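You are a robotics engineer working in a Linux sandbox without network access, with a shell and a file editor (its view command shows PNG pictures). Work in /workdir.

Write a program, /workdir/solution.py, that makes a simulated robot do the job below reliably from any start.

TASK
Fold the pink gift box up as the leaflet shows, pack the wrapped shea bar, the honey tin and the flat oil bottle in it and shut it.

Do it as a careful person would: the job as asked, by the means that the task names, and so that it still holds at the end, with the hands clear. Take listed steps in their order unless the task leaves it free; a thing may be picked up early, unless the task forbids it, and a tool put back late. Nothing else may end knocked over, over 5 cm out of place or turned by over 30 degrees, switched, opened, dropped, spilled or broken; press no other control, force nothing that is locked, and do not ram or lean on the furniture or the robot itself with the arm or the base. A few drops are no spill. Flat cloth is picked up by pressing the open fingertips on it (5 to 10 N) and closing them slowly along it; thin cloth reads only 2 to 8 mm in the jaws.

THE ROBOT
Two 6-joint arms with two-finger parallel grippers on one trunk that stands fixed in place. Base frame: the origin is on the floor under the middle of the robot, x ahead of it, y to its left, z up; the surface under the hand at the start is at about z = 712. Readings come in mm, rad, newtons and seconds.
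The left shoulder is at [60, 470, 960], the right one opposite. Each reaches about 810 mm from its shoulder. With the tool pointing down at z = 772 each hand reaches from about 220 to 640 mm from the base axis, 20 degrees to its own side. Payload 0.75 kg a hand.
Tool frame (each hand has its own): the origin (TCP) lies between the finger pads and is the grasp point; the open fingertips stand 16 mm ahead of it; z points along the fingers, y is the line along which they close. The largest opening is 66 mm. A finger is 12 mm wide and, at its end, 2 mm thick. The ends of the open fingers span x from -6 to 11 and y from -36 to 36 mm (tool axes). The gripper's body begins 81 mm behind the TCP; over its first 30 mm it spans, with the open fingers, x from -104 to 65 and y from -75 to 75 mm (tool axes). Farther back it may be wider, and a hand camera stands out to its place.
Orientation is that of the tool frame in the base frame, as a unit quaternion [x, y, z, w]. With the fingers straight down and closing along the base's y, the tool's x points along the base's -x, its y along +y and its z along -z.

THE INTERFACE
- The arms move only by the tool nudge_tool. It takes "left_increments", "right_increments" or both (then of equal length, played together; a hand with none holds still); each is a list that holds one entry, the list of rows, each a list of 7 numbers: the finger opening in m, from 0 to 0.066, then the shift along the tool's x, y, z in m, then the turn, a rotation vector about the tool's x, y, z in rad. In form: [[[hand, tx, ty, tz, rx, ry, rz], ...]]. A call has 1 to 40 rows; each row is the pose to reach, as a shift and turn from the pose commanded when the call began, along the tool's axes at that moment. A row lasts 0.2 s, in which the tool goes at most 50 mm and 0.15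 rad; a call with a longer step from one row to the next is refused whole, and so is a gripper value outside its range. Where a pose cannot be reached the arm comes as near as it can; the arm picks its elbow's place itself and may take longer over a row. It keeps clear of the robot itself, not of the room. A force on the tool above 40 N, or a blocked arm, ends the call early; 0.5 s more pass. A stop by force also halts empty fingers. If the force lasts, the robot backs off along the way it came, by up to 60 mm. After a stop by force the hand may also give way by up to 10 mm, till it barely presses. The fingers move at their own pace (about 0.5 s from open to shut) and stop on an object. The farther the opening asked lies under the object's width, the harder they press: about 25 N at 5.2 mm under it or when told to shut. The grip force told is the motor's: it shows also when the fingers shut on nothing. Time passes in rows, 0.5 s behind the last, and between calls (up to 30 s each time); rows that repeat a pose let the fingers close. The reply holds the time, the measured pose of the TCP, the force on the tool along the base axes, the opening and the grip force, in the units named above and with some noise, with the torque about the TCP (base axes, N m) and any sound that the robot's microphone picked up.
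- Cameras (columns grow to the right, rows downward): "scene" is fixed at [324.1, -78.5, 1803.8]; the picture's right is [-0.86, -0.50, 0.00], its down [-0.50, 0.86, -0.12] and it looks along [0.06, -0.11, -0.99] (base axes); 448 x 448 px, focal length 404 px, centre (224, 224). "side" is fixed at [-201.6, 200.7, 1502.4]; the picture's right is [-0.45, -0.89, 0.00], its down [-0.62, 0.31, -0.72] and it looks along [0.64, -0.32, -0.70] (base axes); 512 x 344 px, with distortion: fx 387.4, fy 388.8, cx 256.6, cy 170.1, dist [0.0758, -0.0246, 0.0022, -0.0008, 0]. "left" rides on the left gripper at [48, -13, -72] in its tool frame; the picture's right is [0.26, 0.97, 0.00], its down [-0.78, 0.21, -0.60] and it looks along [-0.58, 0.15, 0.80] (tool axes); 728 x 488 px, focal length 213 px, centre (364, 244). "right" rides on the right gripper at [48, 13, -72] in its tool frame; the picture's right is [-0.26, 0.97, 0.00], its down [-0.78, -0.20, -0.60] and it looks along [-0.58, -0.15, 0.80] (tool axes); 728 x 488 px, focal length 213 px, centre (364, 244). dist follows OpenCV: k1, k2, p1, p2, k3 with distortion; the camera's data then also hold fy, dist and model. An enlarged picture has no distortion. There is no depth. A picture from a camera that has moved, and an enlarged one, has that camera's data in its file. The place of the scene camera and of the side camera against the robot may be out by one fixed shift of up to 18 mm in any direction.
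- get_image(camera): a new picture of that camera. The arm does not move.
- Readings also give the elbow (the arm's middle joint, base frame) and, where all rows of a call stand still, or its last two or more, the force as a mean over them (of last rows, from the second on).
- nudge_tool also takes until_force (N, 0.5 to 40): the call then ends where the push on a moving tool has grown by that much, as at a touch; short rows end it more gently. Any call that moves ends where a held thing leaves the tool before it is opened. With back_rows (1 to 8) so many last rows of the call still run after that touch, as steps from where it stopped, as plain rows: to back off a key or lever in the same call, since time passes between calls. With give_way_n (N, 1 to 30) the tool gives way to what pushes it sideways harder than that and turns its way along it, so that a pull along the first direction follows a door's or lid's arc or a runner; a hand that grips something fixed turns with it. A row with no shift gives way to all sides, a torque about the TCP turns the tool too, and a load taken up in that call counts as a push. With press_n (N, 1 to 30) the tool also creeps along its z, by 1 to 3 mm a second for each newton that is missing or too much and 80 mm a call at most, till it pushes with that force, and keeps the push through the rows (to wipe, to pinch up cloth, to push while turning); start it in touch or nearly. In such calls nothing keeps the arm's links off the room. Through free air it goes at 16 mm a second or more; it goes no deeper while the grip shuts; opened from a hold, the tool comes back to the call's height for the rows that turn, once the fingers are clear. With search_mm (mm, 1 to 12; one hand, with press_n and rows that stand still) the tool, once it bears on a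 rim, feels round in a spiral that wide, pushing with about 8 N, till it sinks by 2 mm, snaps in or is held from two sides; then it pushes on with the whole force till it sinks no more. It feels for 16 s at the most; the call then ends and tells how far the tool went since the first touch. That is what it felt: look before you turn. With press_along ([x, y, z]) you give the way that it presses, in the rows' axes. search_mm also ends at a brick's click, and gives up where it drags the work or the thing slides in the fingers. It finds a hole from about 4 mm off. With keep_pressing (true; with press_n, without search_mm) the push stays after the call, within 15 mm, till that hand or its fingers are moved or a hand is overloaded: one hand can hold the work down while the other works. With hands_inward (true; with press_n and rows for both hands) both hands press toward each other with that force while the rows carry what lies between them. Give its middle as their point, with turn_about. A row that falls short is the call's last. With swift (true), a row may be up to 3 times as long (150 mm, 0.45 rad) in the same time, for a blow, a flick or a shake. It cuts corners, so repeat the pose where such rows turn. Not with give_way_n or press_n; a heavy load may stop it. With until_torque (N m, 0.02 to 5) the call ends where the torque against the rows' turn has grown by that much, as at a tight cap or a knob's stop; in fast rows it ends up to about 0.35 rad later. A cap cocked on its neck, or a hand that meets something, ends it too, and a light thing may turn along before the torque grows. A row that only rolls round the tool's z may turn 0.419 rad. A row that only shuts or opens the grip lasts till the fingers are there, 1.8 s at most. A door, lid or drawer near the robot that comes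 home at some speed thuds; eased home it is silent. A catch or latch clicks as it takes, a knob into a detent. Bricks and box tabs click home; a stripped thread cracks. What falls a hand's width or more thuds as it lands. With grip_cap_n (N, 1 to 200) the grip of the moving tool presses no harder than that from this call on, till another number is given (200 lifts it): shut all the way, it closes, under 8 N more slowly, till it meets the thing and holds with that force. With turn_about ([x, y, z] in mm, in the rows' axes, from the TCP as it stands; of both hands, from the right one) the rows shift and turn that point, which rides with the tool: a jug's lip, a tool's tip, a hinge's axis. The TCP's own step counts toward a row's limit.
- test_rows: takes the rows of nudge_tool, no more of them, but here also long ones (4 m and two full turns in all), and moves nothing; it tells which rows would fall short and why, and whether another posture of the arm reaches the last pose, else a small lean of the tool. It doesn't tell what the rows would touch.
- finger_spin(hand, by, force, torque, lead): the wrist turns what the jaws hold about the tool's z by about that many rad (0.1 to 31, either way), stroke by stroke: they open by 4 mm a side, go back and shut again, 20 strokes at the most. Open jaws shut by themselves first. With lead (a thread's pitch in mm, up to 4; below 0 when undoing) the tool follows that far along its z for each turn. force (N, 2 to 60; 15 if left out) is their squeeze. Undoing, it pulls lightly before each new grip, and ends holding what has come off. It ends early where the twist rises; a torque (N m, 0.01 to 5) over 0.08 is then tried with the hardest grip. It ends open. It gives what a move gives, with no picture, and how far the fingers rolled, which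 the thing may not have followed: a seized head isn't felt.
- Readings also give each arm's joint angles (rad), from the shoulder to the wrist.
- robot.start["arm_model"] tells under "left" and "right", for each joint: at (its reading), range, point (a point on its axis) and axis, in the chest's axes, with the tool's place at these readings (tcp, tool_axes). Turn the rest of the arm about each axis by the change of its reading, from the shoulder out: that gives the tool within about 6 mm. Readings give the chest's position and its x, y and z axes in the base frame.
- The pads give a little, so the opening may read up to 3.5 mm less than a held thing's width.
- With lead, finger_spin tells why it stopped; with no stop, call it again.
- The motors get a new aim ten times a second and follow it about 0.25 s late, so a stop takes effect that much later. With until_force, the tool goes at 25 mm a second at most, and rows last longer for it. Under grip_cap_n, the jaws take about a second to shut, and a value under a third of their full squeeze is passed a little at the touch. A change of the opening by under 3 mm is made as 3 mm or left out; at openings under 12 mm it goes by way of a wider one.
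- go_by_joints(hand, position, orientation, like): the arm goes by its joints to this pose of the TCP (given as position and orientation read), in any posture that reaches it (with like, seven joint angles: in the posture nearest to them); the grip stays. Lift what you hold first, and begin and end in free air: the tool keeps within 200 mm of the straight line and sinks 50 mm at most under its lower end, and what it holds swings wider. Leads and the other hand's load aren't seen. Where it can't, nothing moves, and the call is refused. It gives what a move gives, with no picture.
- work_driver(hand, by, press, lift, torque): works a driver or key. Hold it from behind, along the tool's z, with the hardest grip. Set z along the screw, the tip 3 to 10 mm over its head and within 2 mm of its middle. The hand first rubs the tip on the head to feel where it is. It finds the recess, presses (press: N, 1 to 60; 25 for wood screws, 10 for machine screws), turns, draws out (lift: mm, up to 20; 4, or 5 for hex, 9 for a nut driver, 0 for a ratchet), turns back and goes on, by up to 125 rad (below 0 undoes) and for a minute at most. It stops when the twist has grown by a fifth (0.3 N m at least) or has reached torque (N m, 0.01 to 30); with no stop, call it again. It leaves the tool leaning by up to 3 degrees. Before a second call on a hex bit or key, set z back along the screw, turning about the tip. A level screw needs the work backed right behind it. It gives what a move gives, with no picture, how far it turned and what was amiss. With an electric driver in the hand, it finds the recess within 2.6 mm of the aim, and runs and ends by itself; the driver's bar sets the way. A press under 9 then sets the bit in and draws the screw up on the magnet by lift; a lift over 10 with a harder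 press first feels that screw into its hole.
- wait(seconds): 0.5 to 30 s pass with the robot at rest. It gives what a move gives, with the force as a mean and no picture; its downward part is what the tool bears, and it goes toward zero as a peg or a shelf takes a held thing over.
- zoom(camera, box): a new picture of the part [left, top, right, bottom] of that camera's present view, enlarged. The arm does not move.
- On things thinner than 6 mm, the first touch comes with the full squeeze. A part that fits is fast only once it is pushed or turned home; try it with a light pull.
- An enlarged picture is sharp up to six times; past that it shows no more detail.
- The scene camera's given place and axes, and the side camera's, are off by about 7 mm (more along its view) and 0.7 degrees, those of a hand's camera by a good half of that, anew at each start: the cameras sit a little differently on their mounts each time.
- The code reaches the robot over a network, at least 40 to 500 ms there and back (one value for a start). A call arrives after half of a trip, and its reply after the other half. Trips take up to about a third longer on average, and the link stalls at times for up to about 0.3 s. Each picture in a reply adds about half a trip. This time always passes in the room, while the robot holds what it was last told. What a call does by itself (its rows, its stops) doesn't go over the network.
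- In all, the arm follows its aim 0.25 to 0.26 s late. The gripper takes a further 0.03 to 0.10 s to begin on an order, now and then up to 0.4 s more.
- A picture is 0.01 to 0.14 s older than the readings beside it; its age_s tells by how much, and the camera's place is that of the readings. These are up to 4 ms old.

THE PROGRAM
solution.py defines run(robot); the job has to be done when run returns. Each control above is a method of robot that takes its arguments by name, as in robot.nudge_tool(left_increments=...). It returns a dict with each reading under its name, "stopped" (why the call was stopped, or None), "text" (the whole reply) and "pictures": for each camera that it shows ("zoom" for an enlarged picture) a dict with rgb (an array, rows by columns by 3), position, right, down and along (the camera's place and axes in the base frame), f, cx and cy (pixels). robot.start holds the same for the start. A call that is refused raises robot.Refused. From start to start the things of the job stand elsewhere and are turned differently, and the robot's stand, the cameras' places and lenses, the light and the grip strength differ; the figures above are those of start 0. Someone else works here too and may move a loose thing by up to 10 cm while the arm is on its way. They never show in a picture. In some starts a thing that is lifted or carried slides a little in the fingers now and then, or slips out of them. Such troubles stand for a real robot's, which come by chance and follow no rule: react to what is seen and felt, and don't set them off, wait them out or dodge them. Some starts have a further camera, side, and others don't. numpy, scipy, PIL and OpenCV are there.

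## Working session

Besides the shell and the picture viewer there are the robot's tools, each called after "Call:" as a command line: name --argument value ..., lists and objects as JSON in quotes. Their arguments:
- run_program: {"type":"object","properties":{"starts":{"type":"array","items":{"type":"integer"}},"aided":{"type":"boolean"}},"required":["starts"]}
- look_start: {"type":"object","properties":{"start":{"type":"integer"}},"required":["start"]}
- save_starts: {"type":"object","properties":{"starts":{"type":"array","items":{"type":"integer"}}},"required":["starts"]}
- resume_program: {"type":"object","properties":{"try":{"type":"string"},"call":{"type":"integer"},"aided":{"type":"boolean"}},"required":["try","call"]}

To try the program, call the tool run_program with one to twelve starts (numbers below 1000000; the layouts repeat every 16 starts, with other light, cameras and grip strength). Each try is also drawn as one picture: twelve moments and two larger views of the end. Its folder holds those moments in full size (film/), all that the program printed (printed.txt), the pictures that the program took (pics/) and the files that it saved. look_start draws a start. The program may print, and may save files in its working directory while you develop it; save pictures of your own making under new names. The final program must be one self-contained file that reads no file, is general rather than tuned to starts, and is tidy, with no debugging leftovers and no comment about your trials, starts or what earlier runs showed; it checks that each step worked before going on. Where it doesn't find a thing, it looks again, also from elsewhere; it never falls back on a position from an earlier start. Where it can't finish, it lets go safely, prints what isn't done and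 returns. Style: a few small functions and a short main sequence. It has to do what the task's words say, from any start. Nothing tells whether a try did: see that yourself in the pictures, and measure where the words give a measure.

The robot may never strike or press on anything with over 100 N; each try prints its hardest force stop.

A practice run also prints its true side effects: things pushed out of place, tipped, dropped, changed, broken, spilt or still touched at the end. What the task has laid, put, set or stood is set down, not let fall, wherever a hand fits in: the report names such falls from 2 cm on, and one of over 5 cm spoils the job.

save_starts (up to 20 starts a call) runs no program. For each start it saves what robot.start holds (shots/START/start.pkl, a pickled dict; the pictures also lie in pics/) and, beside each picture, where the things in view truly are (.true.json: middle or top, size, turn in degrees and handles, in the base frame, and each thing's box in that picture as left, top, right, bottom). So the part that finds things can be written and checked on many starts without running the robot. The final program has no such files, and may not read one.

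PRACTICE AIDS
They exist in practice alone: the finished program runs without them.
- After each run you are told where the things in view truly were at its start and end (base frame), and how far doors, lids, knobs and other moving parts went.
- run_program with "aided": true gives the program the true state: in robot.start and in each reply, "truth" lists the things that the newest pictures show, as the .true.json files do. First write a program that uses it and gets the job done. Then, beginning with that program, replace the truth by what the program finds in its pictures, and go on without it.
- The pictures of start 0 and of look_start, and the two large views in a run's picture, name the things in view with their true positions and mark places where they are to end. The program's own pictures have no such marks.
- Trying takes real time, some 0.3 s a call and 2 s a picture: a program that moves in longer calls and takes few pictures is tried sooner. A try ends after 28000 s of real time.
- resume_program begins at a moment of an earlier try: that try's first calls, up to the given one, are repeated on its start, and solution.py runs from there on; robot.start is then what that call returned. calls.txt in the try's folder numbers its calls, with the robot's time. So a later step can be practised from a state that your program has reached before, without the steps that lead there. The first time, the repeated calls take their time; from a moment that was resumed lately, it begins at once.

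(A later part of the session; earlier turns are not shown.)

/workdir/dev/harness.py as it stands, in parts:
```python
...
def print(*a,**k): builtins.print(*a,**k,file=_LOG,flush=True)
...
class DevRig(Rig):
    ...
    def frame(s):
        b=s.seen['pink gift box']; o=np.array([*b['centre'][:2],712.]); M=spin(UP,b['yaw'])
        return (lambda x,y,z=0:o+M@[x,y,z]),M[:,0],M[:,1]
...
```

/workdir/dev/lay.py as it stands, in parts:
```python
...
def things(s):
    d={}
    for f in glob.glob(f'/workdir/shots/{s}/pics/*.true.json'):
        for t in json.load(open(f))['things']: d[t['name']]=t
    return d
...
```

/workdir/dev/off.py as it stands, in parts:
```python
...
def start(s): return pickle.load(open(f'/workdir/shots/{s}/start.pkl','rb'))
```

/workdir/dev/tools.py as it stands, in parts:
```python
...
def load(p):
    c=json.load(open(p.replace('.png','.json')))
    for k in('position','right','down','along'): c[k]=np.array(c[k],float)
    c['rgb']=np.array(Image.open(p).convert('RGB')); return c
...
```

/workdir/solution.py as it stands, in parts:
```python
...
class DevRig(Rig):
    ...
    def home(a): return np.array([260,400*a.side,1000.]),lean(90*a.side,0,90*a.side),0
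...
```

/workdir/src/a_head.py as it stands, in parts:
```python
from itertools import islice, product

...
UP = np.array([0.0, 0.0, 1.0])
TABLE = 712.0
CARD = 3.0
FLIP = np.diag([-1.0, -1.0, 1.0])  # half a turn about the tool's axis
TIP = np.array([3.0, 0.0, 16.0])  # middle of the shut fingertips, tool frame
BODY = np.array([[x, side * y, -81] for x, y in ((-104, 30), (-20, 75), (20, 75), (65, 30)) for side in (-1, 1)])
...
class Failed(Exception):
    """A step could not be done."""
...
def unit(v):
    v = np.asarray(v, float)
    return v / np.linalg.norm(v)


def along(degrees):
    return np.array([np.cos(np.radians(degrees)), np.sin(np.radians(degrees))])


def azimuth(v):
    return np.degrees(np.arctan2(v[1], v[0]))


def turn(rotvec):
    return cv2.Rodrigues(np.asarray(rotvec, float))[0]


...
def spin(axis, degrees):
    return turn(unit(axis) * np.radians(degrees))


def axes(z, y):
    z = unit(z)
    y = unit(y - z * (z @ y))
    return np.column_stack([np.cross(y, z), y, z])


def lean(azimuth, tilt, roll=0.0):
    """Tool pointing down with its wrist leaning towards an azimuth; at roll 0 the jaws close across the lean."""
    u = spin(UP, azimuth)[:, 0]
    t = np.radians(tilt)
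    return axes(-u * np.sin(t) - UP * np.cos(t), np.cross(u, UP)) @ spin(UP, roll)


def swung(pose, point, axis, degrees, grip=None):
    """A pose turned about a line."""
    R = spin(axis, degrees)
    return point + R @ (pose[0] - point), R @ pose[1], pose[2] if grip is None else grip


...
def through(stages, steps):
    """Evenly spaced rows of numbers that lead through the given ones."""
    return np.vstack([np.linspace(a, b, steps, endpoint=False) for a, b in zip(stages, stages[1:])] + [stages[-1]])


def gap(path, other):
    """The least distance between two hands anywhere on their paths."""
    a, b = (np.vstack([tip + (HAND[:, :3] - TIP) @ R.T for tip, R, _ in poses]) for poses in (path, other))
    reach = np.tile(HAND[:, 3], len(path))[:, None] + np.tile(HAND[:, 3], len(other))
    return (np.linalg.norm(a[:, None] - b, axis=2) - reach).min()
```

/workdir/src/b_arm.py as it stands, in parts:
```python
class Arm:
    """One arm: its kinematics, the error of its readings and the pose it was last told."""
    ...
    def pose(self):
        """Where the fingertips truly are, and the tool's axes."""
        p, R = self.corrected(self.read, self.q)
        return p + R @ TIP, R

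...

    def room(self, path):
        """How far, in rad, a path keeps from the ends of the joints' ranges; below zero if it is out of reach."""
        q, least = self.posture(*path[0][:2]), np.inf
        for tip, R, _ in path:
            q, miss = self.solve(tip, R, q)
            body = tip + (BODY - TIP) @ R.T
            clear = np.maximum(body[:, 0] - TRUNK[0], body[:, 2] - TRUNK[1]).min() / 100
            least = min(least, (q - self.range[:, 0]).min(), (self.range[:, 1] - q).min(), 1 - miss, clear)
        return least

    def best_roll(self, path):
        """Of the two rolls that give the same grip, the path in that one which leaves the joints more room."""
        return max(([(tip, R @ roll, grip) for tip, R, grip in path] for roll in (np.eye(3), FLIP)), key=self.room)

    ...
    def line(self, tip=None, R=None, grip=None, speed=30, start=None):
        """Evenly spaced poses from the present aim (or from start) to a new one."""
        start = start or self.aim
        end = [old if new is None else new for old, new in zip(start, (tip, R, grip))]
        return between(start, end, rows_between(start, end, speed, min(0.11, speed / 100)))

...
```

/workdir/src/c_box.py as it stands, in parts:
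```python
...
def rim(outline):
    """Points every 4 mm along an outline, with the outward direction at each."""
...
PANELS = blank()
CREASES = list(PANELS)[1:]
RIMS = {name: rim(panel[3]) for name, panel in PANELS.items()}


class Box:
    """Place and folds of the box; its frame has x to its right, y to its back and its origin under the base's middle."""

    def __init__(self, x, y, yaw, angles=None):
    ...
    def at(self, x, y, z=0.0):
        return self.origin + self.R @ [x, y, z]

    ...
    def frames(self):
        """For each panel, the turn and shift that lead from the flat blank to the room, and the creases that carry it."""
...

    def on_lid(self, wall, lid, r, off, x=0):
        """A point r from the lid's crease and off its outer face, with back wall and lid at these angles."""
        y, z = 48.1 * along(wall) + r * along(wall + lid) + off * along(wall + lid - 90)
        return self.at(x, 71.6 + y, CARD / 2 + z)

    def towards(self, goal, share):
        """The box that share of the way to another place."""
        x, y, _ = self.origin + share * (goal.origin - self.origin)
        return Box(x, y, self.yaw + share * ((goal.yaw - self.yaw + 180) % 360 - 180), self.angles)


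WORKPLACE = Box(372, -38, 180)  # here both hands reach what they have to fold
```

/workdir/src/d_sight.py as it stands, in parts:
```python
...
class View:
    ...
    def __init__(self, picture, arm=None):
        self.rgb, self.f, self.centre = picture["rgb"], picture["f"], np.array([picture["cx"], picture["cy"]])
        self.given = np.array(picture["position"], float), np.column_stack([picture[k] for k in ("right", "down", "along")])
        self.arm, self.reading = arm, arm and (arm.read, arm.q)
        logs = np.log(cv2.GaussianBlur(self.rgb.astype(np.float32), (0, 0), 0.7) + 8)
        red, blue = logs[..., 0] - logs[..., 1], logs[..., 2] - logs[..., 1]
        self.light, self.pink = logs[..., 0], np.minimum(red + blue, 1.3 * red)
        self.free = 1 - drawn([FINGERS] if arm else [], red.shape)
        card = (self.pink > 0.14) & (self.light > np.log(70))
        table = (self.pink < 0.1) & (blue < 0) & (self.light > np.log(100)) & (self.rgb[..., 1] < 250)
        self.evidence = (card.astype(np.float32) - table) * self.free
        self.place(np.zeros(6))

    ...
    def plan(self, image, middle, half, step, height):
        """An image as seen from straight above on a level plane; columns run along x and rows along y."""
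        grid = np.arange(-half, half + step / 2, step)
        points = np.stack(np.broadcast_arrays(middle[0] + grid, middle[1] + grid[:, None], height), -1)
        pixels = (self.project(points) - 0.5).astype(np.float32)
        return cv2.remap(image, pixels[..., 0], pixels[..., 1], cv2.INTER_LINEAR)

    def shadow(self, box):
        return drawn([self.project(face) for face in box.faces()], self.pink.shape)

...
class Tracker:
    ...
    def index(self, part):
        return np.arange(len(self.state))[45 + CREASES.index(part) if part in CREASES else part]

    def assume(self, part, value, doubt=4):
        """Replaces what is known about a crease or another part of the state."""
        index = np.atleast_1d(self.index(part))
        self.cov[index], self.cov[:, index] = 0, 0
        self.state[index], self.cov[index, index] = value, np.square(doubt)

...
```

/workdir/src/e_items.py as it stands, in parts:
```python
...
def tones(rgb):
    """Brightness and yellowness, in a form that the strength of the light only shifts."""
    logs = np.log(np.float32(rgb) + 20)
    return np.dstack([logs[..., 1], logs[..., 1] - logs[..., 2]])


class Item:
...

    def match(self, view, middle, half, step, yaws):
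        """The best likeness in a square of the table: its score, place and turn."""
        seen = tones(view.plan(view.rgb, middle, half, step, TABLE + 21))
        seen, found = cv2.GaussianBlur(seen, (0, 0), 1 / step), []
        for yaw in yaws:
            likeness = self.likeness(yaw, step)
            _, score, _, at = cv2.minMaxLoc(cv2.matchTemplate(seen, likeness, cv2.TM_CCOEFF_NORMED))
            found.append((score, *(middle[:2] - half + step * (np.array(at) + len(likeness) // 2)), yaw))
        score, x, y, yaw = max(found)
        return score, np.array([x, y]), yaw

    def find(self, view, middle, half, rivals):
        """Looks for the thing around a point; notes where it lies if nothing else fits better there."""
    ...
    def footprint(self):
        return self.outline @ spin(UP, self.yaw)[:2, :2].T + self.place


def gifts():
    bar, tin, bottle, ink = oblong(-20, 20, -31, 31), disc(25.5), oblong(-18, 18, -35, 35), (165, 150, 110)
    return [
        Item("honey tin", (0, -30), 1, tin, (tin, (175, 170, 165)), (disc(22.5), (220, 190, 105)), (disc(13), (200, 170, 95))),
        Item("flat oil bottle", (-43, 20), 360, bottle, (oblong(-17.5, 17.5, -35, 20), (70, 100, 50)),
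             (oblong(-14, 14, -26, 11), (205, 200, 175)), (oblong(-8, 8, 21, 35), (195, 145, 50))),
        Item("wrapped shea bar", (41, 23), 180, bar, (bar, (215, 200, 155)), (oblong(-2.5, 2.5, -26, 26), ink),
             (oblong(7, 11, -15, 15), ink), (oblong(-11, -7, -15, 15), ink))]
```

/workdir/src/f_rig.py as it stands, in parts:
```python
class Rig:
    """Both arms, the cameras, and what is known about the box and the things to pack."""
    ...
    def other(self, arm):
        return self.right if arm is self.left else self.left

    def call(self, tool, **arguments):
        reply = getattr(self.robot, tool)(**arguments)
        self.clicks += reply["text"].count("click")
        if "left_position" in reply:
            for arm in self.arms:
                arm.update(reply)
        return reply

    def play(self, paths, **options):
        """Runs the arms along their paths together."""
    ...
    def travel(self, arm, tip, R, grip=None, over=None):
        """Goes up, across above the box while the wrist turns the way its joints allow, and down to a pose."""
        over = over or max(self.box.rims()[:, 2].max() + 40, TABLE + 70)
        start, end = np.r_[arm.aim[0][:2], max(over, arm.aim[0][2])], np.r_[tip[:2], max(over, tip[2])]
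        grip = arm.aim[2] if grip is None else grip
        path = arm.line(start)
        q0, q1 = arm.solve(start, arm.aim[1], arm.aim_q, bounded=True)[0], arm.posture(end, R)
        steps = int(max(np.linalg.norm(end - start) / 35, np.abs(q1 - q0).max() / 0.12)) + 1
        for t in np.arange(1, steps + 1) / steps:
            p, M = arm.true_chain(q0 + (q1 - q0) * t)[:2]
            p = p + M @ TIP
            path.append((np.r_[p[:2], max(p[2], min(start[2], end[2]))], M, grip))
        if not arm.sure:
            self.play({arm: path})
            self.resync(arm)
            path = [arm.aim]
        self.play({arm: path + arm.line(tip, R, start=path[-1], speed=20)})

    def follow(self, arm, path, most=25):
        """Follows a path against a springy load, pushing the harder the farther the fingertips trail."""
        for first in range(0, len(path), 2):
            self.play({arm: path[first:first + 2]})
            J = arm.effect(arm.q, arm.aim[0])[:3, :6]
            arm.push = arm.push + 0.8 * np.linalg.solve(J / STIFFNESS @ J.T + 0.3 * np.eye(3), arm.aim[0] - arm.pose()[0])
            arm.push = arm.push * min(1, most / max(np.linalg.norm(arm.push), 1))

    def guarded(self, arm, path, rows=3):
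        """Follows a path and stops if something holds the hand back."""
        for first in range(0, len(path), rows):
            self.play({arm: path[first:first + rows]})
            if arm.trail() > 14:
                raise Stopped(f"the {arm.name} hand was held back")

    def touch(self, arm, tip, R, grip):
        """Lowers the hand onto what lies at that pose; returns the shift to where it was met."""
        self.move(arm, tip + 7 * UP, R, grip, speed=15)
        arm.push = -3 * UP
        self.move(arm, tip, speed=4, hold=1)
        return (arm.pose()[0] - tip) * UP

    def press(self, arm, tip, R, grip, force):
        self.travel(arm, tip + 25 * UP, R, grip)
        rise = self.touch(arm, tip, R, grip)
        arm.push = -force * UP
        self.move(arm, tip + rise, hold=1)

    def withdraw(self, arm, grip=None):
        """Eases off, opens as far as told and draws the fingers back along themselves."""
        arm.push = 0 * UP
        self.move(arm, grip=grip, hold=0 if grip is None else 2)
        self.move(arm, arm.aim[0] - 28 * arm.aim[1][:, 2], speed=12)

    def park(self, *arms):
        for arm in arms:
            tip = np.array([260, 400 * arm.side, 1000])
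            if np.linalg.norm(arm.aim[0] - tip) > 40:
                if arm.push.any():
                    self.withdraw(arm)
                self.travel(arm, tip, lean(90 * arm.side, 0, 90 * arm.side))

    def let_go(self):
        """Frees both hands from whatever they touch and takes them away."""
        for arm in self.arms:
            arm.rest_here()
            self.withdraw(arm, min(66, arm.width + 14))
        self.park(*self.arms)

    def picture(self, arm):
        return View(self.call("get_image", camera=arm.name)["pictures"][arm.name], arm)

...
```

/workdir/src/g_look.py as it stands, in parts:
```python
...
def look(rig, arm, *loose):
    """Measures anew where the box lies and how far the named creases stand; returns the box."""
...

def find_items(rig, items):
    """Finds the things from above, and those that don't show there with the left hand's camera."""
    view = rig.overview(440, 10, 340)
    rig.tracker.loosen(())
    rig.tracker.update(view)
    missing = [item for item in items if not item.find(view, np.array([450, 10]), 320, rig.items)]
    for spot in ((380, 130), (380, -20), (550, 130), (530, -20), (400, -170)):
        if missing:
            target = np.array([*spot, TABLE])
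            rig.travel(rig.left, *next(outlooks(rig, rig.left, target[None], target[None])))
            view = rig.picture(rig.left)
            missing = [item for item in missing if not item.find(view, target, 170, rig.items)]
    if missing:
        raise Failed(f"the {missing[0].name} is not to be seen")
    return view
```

View /tmp/m.png

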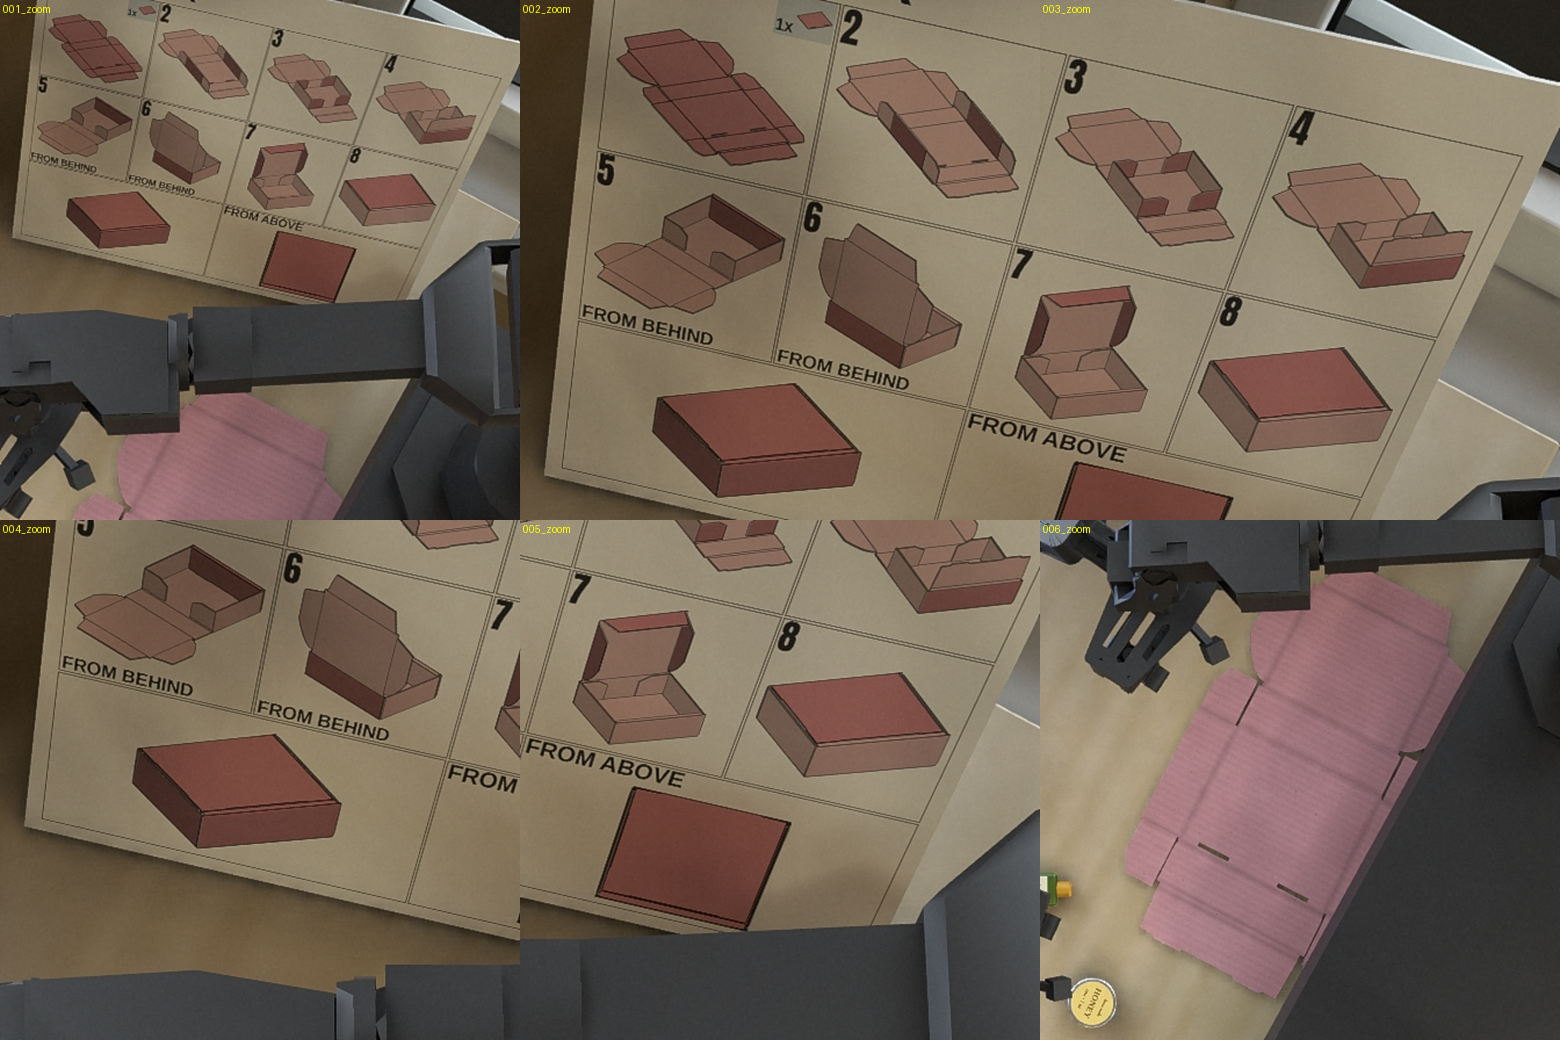

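```bash
cd /workdir; python3 - <<'E'
import re
p='src/c_box.py'; s=open(p).read()
a=s.index('    def on_lid('); b=s.index('    def towards(')
s=s[:a]+'''    def local(self, points):
        """Points on the table as seen in the box's frame."""
        return (points - self.origin[:2]) @ self.R[:2, :2]

    def on(self, name, point, folds, tool=np.eye(3)):
        """Where a point and axes that ride on a panel of the blank come to be with some creases folded otherwise."""
        R, shift, _ = Box(*self.origin[:2], self.yaw, {**self.angles, **folds}).frames()[name]
        return R @ point + shift, R @ tool

'''+s[b:]
open(p,'w').write(s)

p='src/e_items.py'; s=open(p).read()
s=s.replace('(0, -30), 1','(1, -26), 1').replace('(-43, 20), 360','(-43, 25), 360').replace('(41, 23), 180','(41, 28), 180')
s=s.replace('''    def match(self, view, middle, half, step, yaws):
        """The best likeness in a square of the table: its score, place and turn."""
        seen = tones(view.plan(view.rgb, middle, half, step, TABLE + 21))''','''    def match(self, view, middle, half, step, yaws, lift=0):
        """The best likeness in a level square, on the table or above it: its score, place and turn."""
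        seen = tones(view.plan(view.rgb, middle, half, step, TABLE + 20 + lift))''')
open(p,'w').write(s)

p='src/f_rig.py'; s=open(p).read()
s=s.replace('''            p = p + M @ TIP
            path.append((np.r_[p[:2], max(p[2], min(start[2], end[2]))], M, grip))''','''            path.append((np.r_[(p + M @ TIP)[:2], start[2] + t * (end[2] - start[2])], M, grip))''')
open(p,'w').write(s)
E
cat > src/h_carry.py <<'E'


def grip_pose(place, yaw, tilt, sideways, grip):
    """Fingers on both sides of a thing on the table, tilted about the line along which they close."""
    R = spin(UP, yaw) @ spin([0, 1, 0], sideways) @ spin([1, 0, 0], tilt) @ axes(-UP, np.array([1, 0, 0]))
    return np.r_[place, TABLE + 13 + 0.3 * abs(sideways)] + 6 * R[:, 2], R, grip


def clearance(pose, points):
    """How far fingers and hand keep from the points, and the hand from low things on the table."""
    tip, R, grip = pose
    x, y, z = ((points - tip) @ R).T
    fingers = np.max([z, abs(y) - grip / 2 - 2 + 0.4 * z, x - 8, 0.36 * z - x - 9], axis=0)
    body = np.max([z + 78, abs(y) - 75, x - 62, -x - 107], axis=0)
    return min(fingers.min(), body.min(), (tip + (BODY - TIP) @ R.T)[:, 2].min() - TABLE - 22)


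def obstacles(rig, item):
    """Points on the box and on the other things to pack."""
    tops = [rim(other.footprint())[:, :3] + (TABLE + 20) * UP for other in rig.items if other is not item]
    return np.vstack([rig.box.rims(), *tops])


def best_grip(arm, item, place, yaw, tilt, points):
    """A pose within reach and clear of the points that holds the thing there, at any turn if none is given."""
    yaws = [yaw] if yaw is not None and item.symmetry > 1 else azimuth(arm.points[1][:2] - place) + np.arange(0, 180, 30)
    for sideways in ((0,), (-8, 8)):
        poses = [grip_pose(place, y + flip, tilt, s, item.width + 7) for y in yaws for flip in (0, 180) for s in sideways]
        poses = [pose for pose in poses if arm.stretch(pose) < 1 and clearance(pose, points) > -1]
        rooms = [min(arm.room([pose, (pose[0] + 60 * UP, *pose[1:])]), 0.3) + min(clearance(pose, points), 8) / 400 for pose in poses]
        if rooms and max(rooms) > 0.05:
            return poses[np.argmax(rooms)]
    return None


def plan_move(rig, item, goals):
    """The arm and its poses at both ends for moving a thing to the first goal (place, turn) that the least tilt reaches."""
    points = obstacles(rig, item)
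    for tilt, arm in product((0, 10, -10, 20, -20, 28, -28, 36, -36, 44), rig.arms):
        pick = best_grip(arm, item, item.place, item.yaw, tilt, points)
        for goal in goals if pick else ():
            put = best_grip(arm, item, *goal, tilt, points)
            if put:
                return arm, pick, put
    return None


def sweep(box):
    """Points that the box covers on its way to the workplace."""
    grid = [(x, y) for x in range(-80, 81, 40) for y in range(-160, 281, 40)]
    boxes = [box.towards(WORKPLACE, share) for share in np.linspace(0, 1, 16)]
    return np.vstack([part[:, :2] for b in boxes for part in (b.rims()[::2], np.array([b.at(*point) for point in grid]))])


def distance(a, b):
    """The least distance between two sets of points."""
    return np.linalg.norm(np.atleast_2d(a)[:, None] - b, axis=2).min()


def free_spots(rig, view, item, taken):
    """Goals on the bare table, away from the points taken and from the other things, the nearest first."""
    others = np.array([other.place for other in rig.items if other is not item])
    spots = [np.array(spot) for spot in product(range(260, 661, 20), range(-300, 281, 20))]
    spots = [spot for spot in spots if distance(spot, taken) > 62 and distance(spot, others) > 76]
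    bare = view.bare(spots, 46)
    return [(spot, None) for spot in sorted(compress(spots, bare), key=lambda spot: np.linalg.norm(spot - item.place))]


def realigned(pose, item, was):
    """A grip pose that follows the thing from where it was thought to lie to where it is now seen."""
    place, yaw = was
    swing = (item.yaw - yaw + 90) % 180 - 90 if item.symmetry > 1 else 0
    tip, R, grip = swung(pose, np.r_[place, 0], UP, swing)
    return tip + np.r_[item.place - place, 0], R, grip


def take(rig, arm, item, pose):
    """Looks closely at the thing from just above it and grips it; returns the pose of the grip."""
    was = item.place, item.yaw
    rig.travel(arm, pose[0] + 48 * UP, pose[1], 66)
    if not item.find(rig.picture(arm), was[0], 62, ()) or np.linalg.norm(item.place - was[0]) > 16:
        raise Failed(f"the {item.name} is no longer where it was")
    tip, R, _ = realigned(pose, item, was)
    rig.move(arm, tip + 28 * UP, R, min(66, item.width + 13), speed=12, hold=1)
    rig.guarded(arm, arm.line(tip, speed=6), rows=6)
    rig.move(arm, grip=0, hold=5, grip_cap_n=14)
    if not -6 < arm.width - item.width < 4:
        raise Failed(f"the {item.name} is not in the fingers")
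    return tip, R, 0


def set_down(rig, arm, item, held, pose):
    """Carries the thing low to its goal, allowing for how it sits in the fingers, and lets go once it stands."""
    tip, R, grip = pose
    rims = rig.box.rims()
    near = np.array([distance(point[:2], np.linspace(held[0], tip, 30)[:, :2]) < 65 for point in rims])
    over = rims[near, 2].max(initial=TABLE + 20) + 20
    rig.move(arm, held[0] + 20 * UP, speed=6)
    rig.travel(arm, np.r_[tip[:2], min(over, TABLE + 72)], R, over=over)
    middle, turn_now = arm.pose()[0] - 6 * R[:, 2], azimuth(R[:, 1])
    yaws = [turn_now + flip for flip in range(0, item.symmetry, 180)]
    score, place, _ = item.match(rig.picture(arm), middle, 58, 0.75, yaws, middle[2] - TABLE - 13)
    if abs(arm.width - item.width) > 7:
        raise Failed(f"the {item.name} has slipped from the fingers")
    if score > 0.4:
        way = np.cross(R[:, 1], UP)
        tip = tip - way * (way[:2] @ (place - middle[:2]))
    tip = tip + (CARD if (abs(rig.box.local(tip[:2])) < 80).all() else 0) * UP
    rig.guarded(arm, arm.line(np.r_[tip[:2], arm.aim[0][2]]) + arm.line(tip + 7 * UP, speed=8, start=(np.r_[tip[:2], arm.aim[0][2]], R, 0)))
    if rig.touch(arm, tip, R, 0)[2] > 9:
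        arm.push = 0 * UP
        rig.move(arm, np.r_[tip[:2], over], speed=10)
        rig.travel(arm, *held, over=over)
    arm.push = 0 * UP
    rig.move(arm, grip=grip, hold=3)
    rig.move(arm, arm.aim[0] + 30 * UP, speed=8)


def draw_near(rig, item):
    """Slides a thing that no grip reaches towards the nearer shoulder, under the fingertips."""
    arm = min(rig.arms, key=lambda arm: np.linalg.norm(arm.points[1][:2] - item.place))
    way = unit(np.r_[arm.points[1][:2] - item.place, 0])
    top = np.r_[item.place, TABLE + 20]
    rig.press(arm, top, leaning(arm, top, way, 20), 20, 8)
    rig.move(arm, arm.aim[0] + 45 * way, speed=8)
    rig.withdraw(arm)


def relocate(rig, view, item, goals):
    """Moves a thing to one of the goals or, where no grip reaches both, first to a handier place."""
    move = plan_move(rig, item, goals)
    if not move:
        spots = free_spots(rig, view, item, np.vstack([rig.box.rims()[::2, :2], rig.box.origin[:2], item.place]))
        move = plan_move(rig, item, sorted(spots, key=lambda goal: np.linalg.norm(goal[0] - [400, 60]))[:60])
    if not move:
        return draw_near(rig, item)
    arm, pick, put = move
    set_down(rig, arm, item, take(rig, arm, item, pick), put)


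def clear_the_way(rig):
    """Sets aside the things that lie where the blank has to go."""
    for _ in range(8):
        view = find_items(rig)
        taken = sweep(rig.box)
        in_the_way = [item for item in rig.items if distance(rim(item.footprint())[:, :2], taken) < 18]
        if not in_the_way:
            return
        relocate(rig, view, in_the_way[0], free_spots(rig, view, in_the_way[0], taken))
    raise Failed(f"the {in_the_way[0].name} stays in the way")


def packed(box, item):
    """Whether a thing lies at its slot, clear of where the lid's wings and flap come down."""
    x, y = box.local(item.footprint()).T
    return np.linalg.norm(box.local(item.place) - item.slot) < 9 and abs(x).max() < 73 and -57 < y.min() and y.max() < 69


def pack(rig):
    for _ in range(9):
        view = find_items(rig)
        outside = [item for item in rig.items if not packed(rig.box, item)]
        if not outside:
            return
        item = min(outside, key=lambda item: np.linalg.norm(item.place - rig.box.origin[:2]))
        box = look(rig, rig.left)
        relocate(rig, view, item, [(box.at(*item.slot)[:2], box.yaw)])
    raise Failed(f"the {outside[0].name} is not in its place")
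E
cat > src/i_fold.py <<'E'


def leaning(arm, point, way, least):
    """The least lean towards a side, from the given one on, at which the arm reaches a point."""
    poses = [lean(azimuth(way), tilt, roll) for tilt in range(least, 46, 5) for roll in (180, 0)]
    return max(poses, key=lambda R: min(0.06, arm.room([(point + 40 * UP, R, 66), (point, R, 66)])))


def hold(rig, arm, y, least=15, grip=66):
    """Pins the box to the table on its middle line, the wrist leaning out of the other hand's way."""
    point = rig.box.at(0, y, CARD)
    rig.press(arm, point, leaning(arm, point, rig.box.way(0, -arm.side), least), grip, 15)


def straddling(anchor, out, R, tilt, width, grip=None):
    """One fingertip on the anchor and the other that far outward, with the hand tilted inward."""
    swing = spin(np.cross(out, UP), tilt)
    tip = anchor + swing @ out * width / 2 + 2 * np.sin(np.radians(max(tilt, 0))) * UP
    return tip, swing @ R, width if grip is None else grip


def stance(arm, box, name, inset):
    """The best way to straddle a crease: its room, the anchor, the way out, the hand's axes and its greatest tilt."""
    out = box.way(*PANELS[name][2])
    options = []
    for foot, roll, top in product(FLAPS[name][1], (np.eye(3), FLIP), (30, 24, 18)):
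        anchor, R = box.at(*foot, CARD) - inset * out, axes(-UP, out) @ roll
        room = arm.room([straddling(anchor, out, R, tilt, 66) for tilt in (-5, 12, top)])
        if room > 0.04 and top == 30:
            return room, anchor, out, R, top
        options.append((room, anchor, out, R, top))
    return max(options, key=lambda option: min(option[0], 0.03) + option[4] / 1000)


def stroke(rig, arm, box, name, angle, overfold):
    """Pins the card behind a crease with one fingertip and lifts the flap's edge with the other by tilting the hand."""
    length = FLAPS[name][0]
    reach, rise = length * along(angle)
    inset = min(64 - reach, 34)
    _, anchor, out, R, top = stance(arm, box, name, inset)
    rig.travel(arm, *straddling(anchor + 4 * out + (17 + rise) * UP, out, R, -4.5, 66))
    anchor = anchor + rig.touch(arm, *straddling(anchor + 4 * out + 2.2 * UP, out, R, -4.5, 66))
    arm.push = 0 * UP
    rig.move(arm, *straddling(anchor - 3 * out + 2.2 * UP, out, R, -4.5, 66), speed=4)
    arm.push = -24 * UP
    anchor = anchor - out
    rig.play({arm: [straddling(anchor - 2 * out, out, R, -2, 66)] * 2})
    path = [straddling(anchor, out, R, -2, inset + reach - 2, inset + reach - 10)] * 2
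    for tilt in np.linspace(4, top, 5):
        lead = np.arcsin(min(0.7, (rise + inset * along(tilt)[1]) / length))
        width = length * np.cos(lead) + inset * along(tilt)[0] - 2
        path.append(straddling(anchor, out, R, tilt, width, width - 10))
    rig.play({arm: path}, grip_cap_n=11)
    if overfold:
        last = inset * along(110)[1] / along(110 - top)[1] + 4
        rig.play({arm: [straddling(anchor, out, R, top, w, w - 2) for w in np.linspace(width - 8, last, 8)]})
        rig.call("wait", seconds=3)
    arm.push = -3 * UP
    widths = np.linspace(arm.width + 3, 66, 2 + int((66 - arm.width) / 8))
    rig.play({arm: [straddling(anchor, out, R, top, width) for width in widths]})
    rig.withdraw(arm)


def crease(rig, arm, box, name, angle):
    """Pins the card with one fingertip and bends a standing flap far over with the other."""
    length = FLAPS[name][0]
    inset = min(length - 2, 42, 61 - length * along(angle)[0])
    _, anchor, out, R, top = stance(arm, box, name, inset)
    rig.travel(arm, *straddling(anchor + 60 * UP, out, R, 0, 66))
    anchor = anchor + rig.touch(arm, *straddling(anchor, out, R, 0, 66))
    arm.push = -20 * UP
    last = inset * along(162)[1] / along(162 - top)[1]
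    path = [straddling(anchor, out, R, tilt, 66) for tilt in np.linspace(0, top, 7)]
    path += [straddling(anchor, out, R, top, width) for width in np.linspace(60, last, 10)]
    rig.play({arm: path + path[-1:] * 2}, grip_cap_n=25)
    rig.call("wait", seconds=1)
    arm.push = 0 * UP
    rig.play({arm: [straddling(anchor + (3 + (w - last) / 10) * UP, out, R, top, w) for w in np.linspace(last, 66, 8)]})
    rig.move(arm, arm.aim[0] - 30 * arm.aim[1][:, 2] + 25 * UP)


def fold_flap(rig, arm, name, least):
    """Works a flap up until it stays at that angle or more."""
    for _ in range(9):
        box = look(rig, arm, name)
        angle = box.angles[name] + (box.angles["top"] if name == "inner" else 0)
        if angle >= least:
            return
        if angle < 45:
            stroke(rig, arm, box, name, max(angle, 0), angle > 19 and name != "inner")
        else:
            crease(rig, arm, box, name, angle)
    raise Failed("a flap does not stay up")


def pinch_and_lead(rig, arm, path, opening, release):
    """Takes a standing panel by its faces at the first pose, leads it along the rest and lets it go."""
    tip, R, _ = path[0]
    rig.travel(arm, tip - 38 * R[:, 2], R, opening)
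    rig.guarded(arm, arm.line(tip, speed=10) + [(tip, R, opening)], rows=6)
    rig.play({arm: path[:1] * 4}, grip_cap_n=20)
    rig.play({arm: path + path[-1:]})
    rig.withdraw(arm, release)


def slide_to_workplace(rig):
    """Takes the box by a standing side to where both hands reach it."""
    arm = rig.right
    for _ in range(5):
        box = look(rig, arm)
        if np.linalg.norm(box.origin - WORKPLACE.origin) < 10 and abs(box.towards(WORKPLACE, 1).yaw - box.yaw) < 3:
            return
        sides = [sx for sx in (1, -1) if box.angles["side", sx] > 50]
        paths = [[(*box.towards(WORKPLACE, share).on(("side", sx), [sx * 116, y, 0], {("side", sx): 90},
                                                     axes([-sx, 0, 0], UP) @ roll), 0)
                  for share in np.linspace(0, goal, 22)]
                 for goal in (1, 0.5) for sx in sides for y in (0, 30, -30) for roll in (np.eye(3), FLIP)]
        pinch_and_lead(rig, arm, max(paths, key=lambda path: min(0.05, arm.room(path[::3]))), 66, 56)
    raise Failed("the blank does not come to the workplace")


def fetch_blank(rig):
    """Raises one side as a handle and slides the blank to the workplace."""
    rig.park(rig.left)
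    box = look(rig, rig.right, *SIDES)
    first = max(SIDES, key=lambda side: box.angles[side] / 100 + stance(rig.right, box, side, 25)[0])
    fold_flap(rig, rig.right, first, 55)
    slide_to_workplace(rig)


def fold_sides(rig):
    look(rig, rig.left)
    hold(rig, rig.left, -150)
    for side in SIDES:
        fold_flap(rig, rig.right, side, 77)


def fold_ear(rig, arm, sx, sy):
    """Takes an ear by its faces and turns it far in, so that it rests across the side."""
    ear, side = ("ear", sx, sy), ("side", sx)
    for _ in range(4):
        box = look(rig, arm, ear)
        if box.angles[ear] > 76:
            return
        stages = through([(box.angles[side], box.angles[ear]), (86, 80), (86, 148)], 11)
        stages = [*stages, *stages[-1:].repeat(12, 0), *stages[:-9:-1]]
        path = [(*box.on(ear, [117.5 * sx, 101 * sy, 0], {side: a, ear: b}, axes([-sx, 0, 0], UP)), 0) for a, b in stages]
        pinch_and_lead(rig, arm, arm.best_roll(path), 40, 18)
        rig.tracker.assume(ear, 85)
    raise Failed("an ear does not stay in")


def fold_ears(rig):
    for arm, sy, pinned in ((rig.right, 1, -150), (rig.left, -1, 190)):
        holder = rig.other(arm)
        if not holder.push.any():
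            rig.park(arm)
            look(rig, holder)
            hold(rig, holder, pinned)
        for sx in (1, -1):
            fold_ear(rig, arm, sx, sy)


def roll_path(box, lifted, x):
    """Path of a fingertip that raises the front wall and rolls the inner wall over it and down."""
    out, foot = box.way(0, -1), box.at(x, -71.7, CARD / 2)
    stages = [(0, lifted, -30, 0, 0), (24, lifted + 16, -30, 0, 0), (55, lifted + 22, -28, 0, 0),
              (82, min(lifted + 32, 88), -8, 0, 0), (82, 98, 0, 16, 1), (82, 135, 0, 12, 1), (88, 178, 0, 3, 1)]
    path = []
    for wall, bend, tilt, beyond, opened in through(stages, (5, 5, 6, 6, 6, 8))[:-1]:
        facing = wall + bend
        u, z = (48.1 * along(wall) + 6.9 * along(wall + bend * (0.2 + bend / 600)) + 46 * along(facing)
                + 2.5 * along(facing - 90) - 14 * along(max(facing, 113 + tilt)))
        width, swing = (beyond - u) * opened, spin(np.cross(out, UP), tilt)
        path.append((foot + u * out + max(z, 2) * UP + swing @ out * width / 2, swing @ axes(-UP, out), width))
    return path


def roll_front_in(rig, box):
    """With the left hand, rolls the inner wall over the ears and pinches it to the front wall."""
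    arm, out = rig.left, box.way(0, -1)
    path = arm.best_roll(roll_path(box, box.angles["top"] + box.angles["inner"], -48))
    tip, R, _ = path[0]
    rig.travel(arm, tip + 20 * out + 10 * UP, R, 0)
    rig.move(arm, tip + 10 * out, speed=10)
    rig.move(arm, tip, speed=6)
    rig.play({arm: path[:8]}, grip_cap_n=200)
    rig.follow(arm, path[8:-4])
    arm.push = -8 * UP
    rig.play({arm: [(box.at(-48, -68.3, 18), path[-1][1], 0)] * 4})


def press_tabs_home(rig, box):
    """With the right hand, presses on the front wall's top until both tabs click into their slots."""
    arm, top, heard = rig.right, box.at(68, -64, 54), rig.clicks
    R = max((lean(azimuth(box.way(1, 0)), 20, roll) for roll in (90, 270)), key=lambda R: R[:, 0] @ box.way(0, -1))
    rig.withdraw(arm)
    rig.move(arm, np.r_[arm.aim[0][:2], TABLE + 90])
    rig.move(arm, box.at(68, 0, 80), R, 0)
    rig.move(arm, top + 12 * UP)
    rig.move(arm, top, speed=5, hold=1)
    for force in (10, 18, 24, 29, 33):
        arm.push = -force * UP
        rig.move(arm, top - force / 10 * UP, hold=2)
    for _ in range(6):
        if rig.clicks < heard + 2:
            rig.call("wait", seconds=2)
    rig.withdraw(arm)


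def lock_front(rig):
    if not rig.right.push.any():
        look(rig, rig.right)
        hold(rig, rig.right, 190)
    fold_flap(rig, rig.left, "inner", 22)
    rig.park(rig.left)
    rig.withdraw(rig.right)
    look(rig, rig.right)
    hold(rig, rig.right, 35, least=35, grip=12)
    box = rig.box
    roll_front_in(rig, box)
    press_tabs_home(rig, box)
    rig.withdraw(rig.left, 30)
    rig.park(rig.right)
    for name in ("front", "top", "inner", ("ear", 1, -1), ("ear", -1, -1), *SIDES):
        rig.tracker.assume(name, 89)
    if look(rig, rig.left, "front").angles["front"] < 80:
        raise Failed("the front wall's tabs have not taken")


def crease_lid(rig):
    rig.park(rig.right)
    look(rig, rig.left)
    hold(rig, rig.left, 0)
    for name in (("wing", 1), ("wing", -1), "flap"):
        fold_flap(rig, rig.right, name, 84)


def lift_lid(rig):
    """Lifts the lid by one of its wings, so that it stays high enough for fingers to get under it."""
    arm = rig.right
    for _ in range(3):
        box = look(rig, arm, "back")
        if box.angles["back"] + box.angles["lid"] > 12:
            return
        stages = through([(0, 0), (15, 4), (35, 4), (56, 4)], 4)
        stages = [*stages, *stages[-1:].repeat(3, 0), *stages[:4:-1]]
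        tool = spin([1, 0, 0], -40) @ axes(-UP, np.array([1, 0, 0]))
        paths = [[(*box.on("lid", [82.5 * sx, 189.5, 18], {"back": a, "lid": b}, tool @ roll), 0) for a, b in stages]
                 for sx in (1, -1) for roll in (np.eye(3), FLIP)]
        pinch_and_lead(rig, arm, max(paths, key=lambda path: min(300 * arm.room(path), gap(path, [rig.left.aim]))), 30, 20)
        rig.tracker.assume("back", 21)
    raise Failed("the lid does not stay up")


def behind_lid(box, back, lid, r=97, off=4, tilt=35):
    """Open fingertips on the lid's outer face, r from its crease."""
    return box.on("lid", [0, 119.5 + r, -off], {"back": back, "lid": lid})[0], lean(azimuth(box.way(0, 1)), tilt, 180), 66


def swing_lid(rig, box):
    """Holds the front wall down and pushes the lid over until the back wall stands; returns the path taken."""
    out = box.way(0, -1)
    R = spin(np.cross(out, UP), -42) @ axes(-UP, out)
    rig.press(rig.left, *rig.left.best_roll([(box.at(0, -65, 52) + 7.5 * R[:, 1], R, 15)])[0], 10)
    low = box.angles["back"] + box.angles["lid"] - 15
    stages = [(low, 0, 160, 6, 50), (low, 0, 113, 6, 50), (45, 10, 112, 6, 50), (70, 28, 108, 5, 42), (88, 50, 100, 4, 35)]
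    path = [behind_lid(box, *stage) for stage in through(stages, 4)]
    clear = box.on("lid", [0, 310, -6], {"back": low, "lid": 0})[0]
    rig.travel(rig.right, clear, *path[0][1:])
    rig.guarded(rig.right, rig.right.line(*path[0], speed=15) + path)
    return path


def raise_back(rig):
    if not rig.left.push.any():
        look(rig, rig.left)
        hold(rig, rig.left, 0)
    lift_lid(rig)
    rig.withdraw(rig.left)
    path = swing_lid(rig, rig.box)
    rig.play({rig.right: path[::-1]})
    rig.withdraw(rig.left)
    rig.park(rig.left)
    rig.withdraw(rig.right)
    rig.tracker.assume("back", 40)
    if look(rig, rig.right, "back", "lid").angles["back"] < 25:
        raise Failed("the back wall has not taken its crease")


def tuck_flap(rig, box):
    """Bends the flap in with the left fingertips while the right ones lower the lid, and presses the lid home."""
    left, right = rig.arms

    def on_flap(lid, flap):
        return box.on("flap", [0, 278.4, -3], {"back": 90, "lid": lid, "flap": flap})[0], left.aim[1], 0

    rig.move(right, *behind_lid(box, 90, 58), speed=6)
    left.push = 0 * UP
    rig.move(left, box.at(0, -84, 62), speed=8)
    rig.move(left, box.at(0, -84, 80), grip=0, speed=8)
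    rig.move(right, *behind_lid(box, 90, 65), speed=6)
    for flap in (90, 100, 110):
        rig.move(left, *on_flap(65, flap), speed=5, hold=1)
    for lid, flap in ((68, 109), (71, 107), (74, 105), (76, 103)):
        rig.play({left: [on_flap(lid, flap)] * 2, right: [behind_lid(box, 90, lid + 1)] * 2})
    rig.move(left, box.at(0, -100, 66), speed=10)
    for lid in (80, 84, 88, 91, 94):
        rig.guarded(right, right.line(*behind_lid(box, 90, lid), speed=6) + [behind_lid(box, 90, lid)])
    rig.call("wait", seconds=2)


def shut_lid(rig):
    rig.park(rig.left)
    box = look(rig, rig.right, "back", "lid")
    swing_lid(rig, box)
    tuck_flap(rig, box)
    rig.withdraw(rig.right)
    for name in ("back", "lid", "flap"):
        rig.tracker.assume(name, 89)
    rig.park(rig.left)
    angles = look(rig, rig.right, "back", "lid").angles
    if angles["back"] + angles["lid"] < 173:
        raise Failed("the lid has sprung open")
E
cat > src/z_main.py <<'E'


STEPS = [(calibrate, "finding the blank"), (clear_the_way, "making room for the blank"),
         (fetch_blank, "bringing the blank within reach"), (fold_sides, "raising the sides"),
         (fold_ears, "turning the ears in"), (lock_front, "locking the front wall"),
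         (crease_lid, "creasing the lid's wings and flap"), (raise_back, "raising the back wall"),
         (pack, "packing the gifts"), (shut_lid, "shutting the lid")]


def attempt(rig, step, what):
    """Does a step, letting go and beginning it anew if it fails; returns whether it got done."""
    for _ in range(4):
        try:
            step(rig)
            return True
        except (Failed, rig.robot.Refused) as trouble:
            print(f"Trouble {what}: {trouble}")
            rig.let_go()
    return False


def run(robot):
    rig = Rig(robot)
    for done, (step, what) in enumerate(STEPS):
        if not attempt(rig, step, what):
            print("Not done: " + ", ".join(what for _, what in STEPS[done:]))
            return
    rig.park(*rig.arms)
    print("The box is folded, packed and shut.")
E
python3 - <<'E'
p='/workdir/src/a_head.py'; s=open(p).read()
s=s.replace('from itertools import islice, product','from itertools import compress, islice, product')
s=s.replace('''    return np.vstack([np.linspace(a, b, steps, endpoint=False) for a, b in zip(stages, stages[1:])] + [stages[-1]])''','''    legs = zip(stages, stages[1:], np.broadcast_to(steps, len(stages) - 1))
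    return np.vstack([np.linspace(a, b, count, endpoint=False) for a, b, count in legs] + [stages[-1]])''')
open(p,'w').write(s)
p='/workdir/src/b_arm.py'; s=open(p).read()
s=s.replace('''    def room(self, path):''','''    def stretch(self, pose):
        """The distance from shoulder to wrist, as a share of the most."""
        wrist = pose[0] - 216 * pose[1][:, 2]
        return np.linalg.norm(wrist - self.points[1]) / np.linalg.norm(np.diff(self.points[[1, 2, 4]], axis=0), axis=1).sum()

    def room(self, path):''')
open(p,'w').write(s)
p='/workdir/src/c_box.py'; s=open(p).read()
s=s.replace('''RIMS = {name: rim(panel[3]) for name, panel in PANELS.items()}
''','''RIMS = {name: rim(panel[3]) for name, panel in PANELS.items()}
SIDES = [("side", 1), ("side", -1)]
FLAPS = {"inner": (48.5, [(0, -124)]), "flap": (42, [(0, 252.4)]),  # how long each is, and where its crease may be worked
         **{("side", sx): (48.3, [(86.5 * sx, y) for y in (0, 22, -22, 44, -44)]) for sx in (1, -1)},
         **{("wing", sx): (39.3, [(82.2 * sx, 200)]) for sx in (1, -1)}}
''')
open(p,'w').write(s)
p='/workdir/src/d_sight.py'; s=open(p).read()
s=s.replace('''        self.light, self.pink = logs''','''        self.hue = np.dstack([red, blue])
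        self.light, self.pink = logs''')
s=s.replace('''    def shadow(self, box):''','''    def bare(self, spots, radius):
        """Whether the table has nothing but its own hue around each spot."""
        hues = np.array([self.plan(self.hue, spot, radius, 4, TABLE) for spot in spots])
        return (abs(hues - np.median(hues, axis=(0, 1, 2))).max(3) > 0.16).mean((1, 2)) < 0.02

    def shadow(self, box):''')
open(p,'w').write(s)
p='/workdir/src/g_look.py'; s=open(p).read()
s=s.replace('def find_items(rig, items):','def find_items(rig):').replace('missing = [item for item in items if not item.find(view, np.array([450, 10]), 320, rig.items)]','missing = [item for item in rig.items if not item.find(view, np.array([450, 10]), 320, rig.items)]')
s=s.replace('''            view = rig.picture(rig.left)
            missing = [item for item in missing if not item.find(view, target, 170, rig.items)]''','''            closer = rig.picture(rig.left)
            missing = [item for item in missing if not item.find(closer, target, 170, rig.items)]''')
open(p,'w').write(s)
E
cat src/*.py > /tmp/s.py; python3 -m py_compile /tmp/s.py; wc /tmp/s.py
python3 - <<'E'
import pickle,sys
sys.path.insert(0,'/workdir/dev')
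exec(open('/workdir/dev/off2.py').read())
from lay import things
for s in range(16):
    st=pickle.load(open(f'/workdir/shots/{s}/start.pkl','rb')); A=Arm('left',st)
    print(s,things(s)['pink gift box']['centre'],st['chest position'],A.points[1],np.linalg.norm(np.diff(A.points[[1,2,4]],axis=0),axis=1), st['pictures']['scene']['position'])
print(np.degrees(A.range))
D,st=pickle.load(open('/workdir/runs/056_start0/data.pkl','rb')); print([(d['cam'],d['tag'],d['pic']['rgb'].shape) for d in D])
E
```

```text
 1337  8599 64478 /tmp/s.py
0 [268.0, -178.0, 713.0] [-0.0, 0.1, 960.1] [ 60.  470.1 960.1] [305.8 300. ] [ 324.1  -78.5 1803.8]
1 [341.0, -232.0, 713.0] [0.1, 0.3, 959.8] [ 60.1 470.3 959.8] [305.8 300. ] [ 536.2   25.4 1789.1]
2 [463.0, -35.0, 713.0] [-0.1, -0.1, 960.0] [ 59.9 469.9 960. ] [305.8 300. ] [ 652.2  236.8 1738.3]
3 [354.0, -92.0, 713.0] [-0.1, -0.0, 959.8] [ 59.9 470.  959.8] [305.9 300. ] [ 527.8  -45.7 1804.4]
4 [397.0, -73.0, 713.0] [-0.2, 0.2, 960.0] [ 59.8 470.2 960. ] [305.9 300. ] [ 663.7   39.3 1767.7]
5 [469.0, -172.0, 713.0] [-0.0, -0.2, 960.0] [ 60.  469.8 960. ] [305.9 300. ] [ 573.7   98.4 2142.5]
6 [352.0, -36.0, 713.0] [-0.0, -0.0, 959.9] [ 60.  470.  959.9] [305.8 300. ] [ 442.3  263.5 1748.1]
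7 [376.0, -154.0, 713.0] [-0.1, 0.0, 960.1] [ 59.9 470.  960.1] [305.8 300. ] [  88.8  -34.9 1779. ]
8 [322.0, -179.0, 713.0] [-0.1, 0.0, 959.9] [ 59.9 470.  959.9] [305.9 300. ] [ 491.7  154.9 1706.4]
9 [328.0, -71.0, 713.0] [-0.1, 0.0, 960.0] [ 59.9 470.  960. ] [305.8 300. ] [  31.4   99.3 2107.9]
10 [428.0, -141.0, 713.0] [0.1, -0.0, 960.0] [ 60.1 470.  960. ] [305.8 300. ] [ 292.8   17.  1801.5]
11 [337.0, -211.0, 713.0] [-0.1, -0.2, 959.8] [ 59.9 469.8 959.8] [305.9 300. ] [ 234.6  -37.4 1825.2]
12 [285.0, -49.0, 713.0] [0.0, 0.0, 960.0] [ 60. 470. 960.] [305.9 300. ] [ 188.9   52.9 1807.9]
13 [337.0, -132.0, 713.0] [-0.1, 0.0, 959.9] [ 59.9 470.  959.9] [305.9 300. ] [ 683.7   94.1 1719.8]
14 [375.0, -56.0, 713.0] [0.1, -0.0, 960.0] [ 60.1 470.  960. ] [305.9 300. ] [ 523.3   31.7 1814.2]
15 [432.0, -93.0, 713.0] [0.0, 0.1, 959.9] [ 60.  470.1 959.9] [305.9 300. ] [ 627.6  -33.7 1803.7]
[[-172.7  172.7]
 [-101.7   67.7]
 [  12.6  175.7]
 [-172.7  172.7]
 [  12.6  123.7]
 [-172.7  172.7]]
[('scene', 'whole', (448, 448, 3)), ('scene', 'zoom', (448, 448, 3)), ('scene', 'zoom', (448, 448, 3)), ('left', 'box', (488, 728, 3)), ('left', 'box', (488, 728, 3)), ('left', 'box', (488, 728, 3)), ('left', 'box', (488, 728, 3)), ('left', 'box', (488, 728, 3)), ('left', 'box', (488, 728, 3)), ('left', 'wrapped shea bar', (488, 728, 3)), ('left', 'honey tin', (488, 728, 3)), ('left', 'flat oil bottle', (488, 728, 3)), ('right', 'box', (488, 728, 3)), ('right', 'box', (488, 728, 3)), ('right', 'box', (488, 728, 3)), ('right', 'box', (488, 728, 3)), ('right', 'box', (488, 728, 3)), ('right', 'box', (488, 728, 3))]
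```

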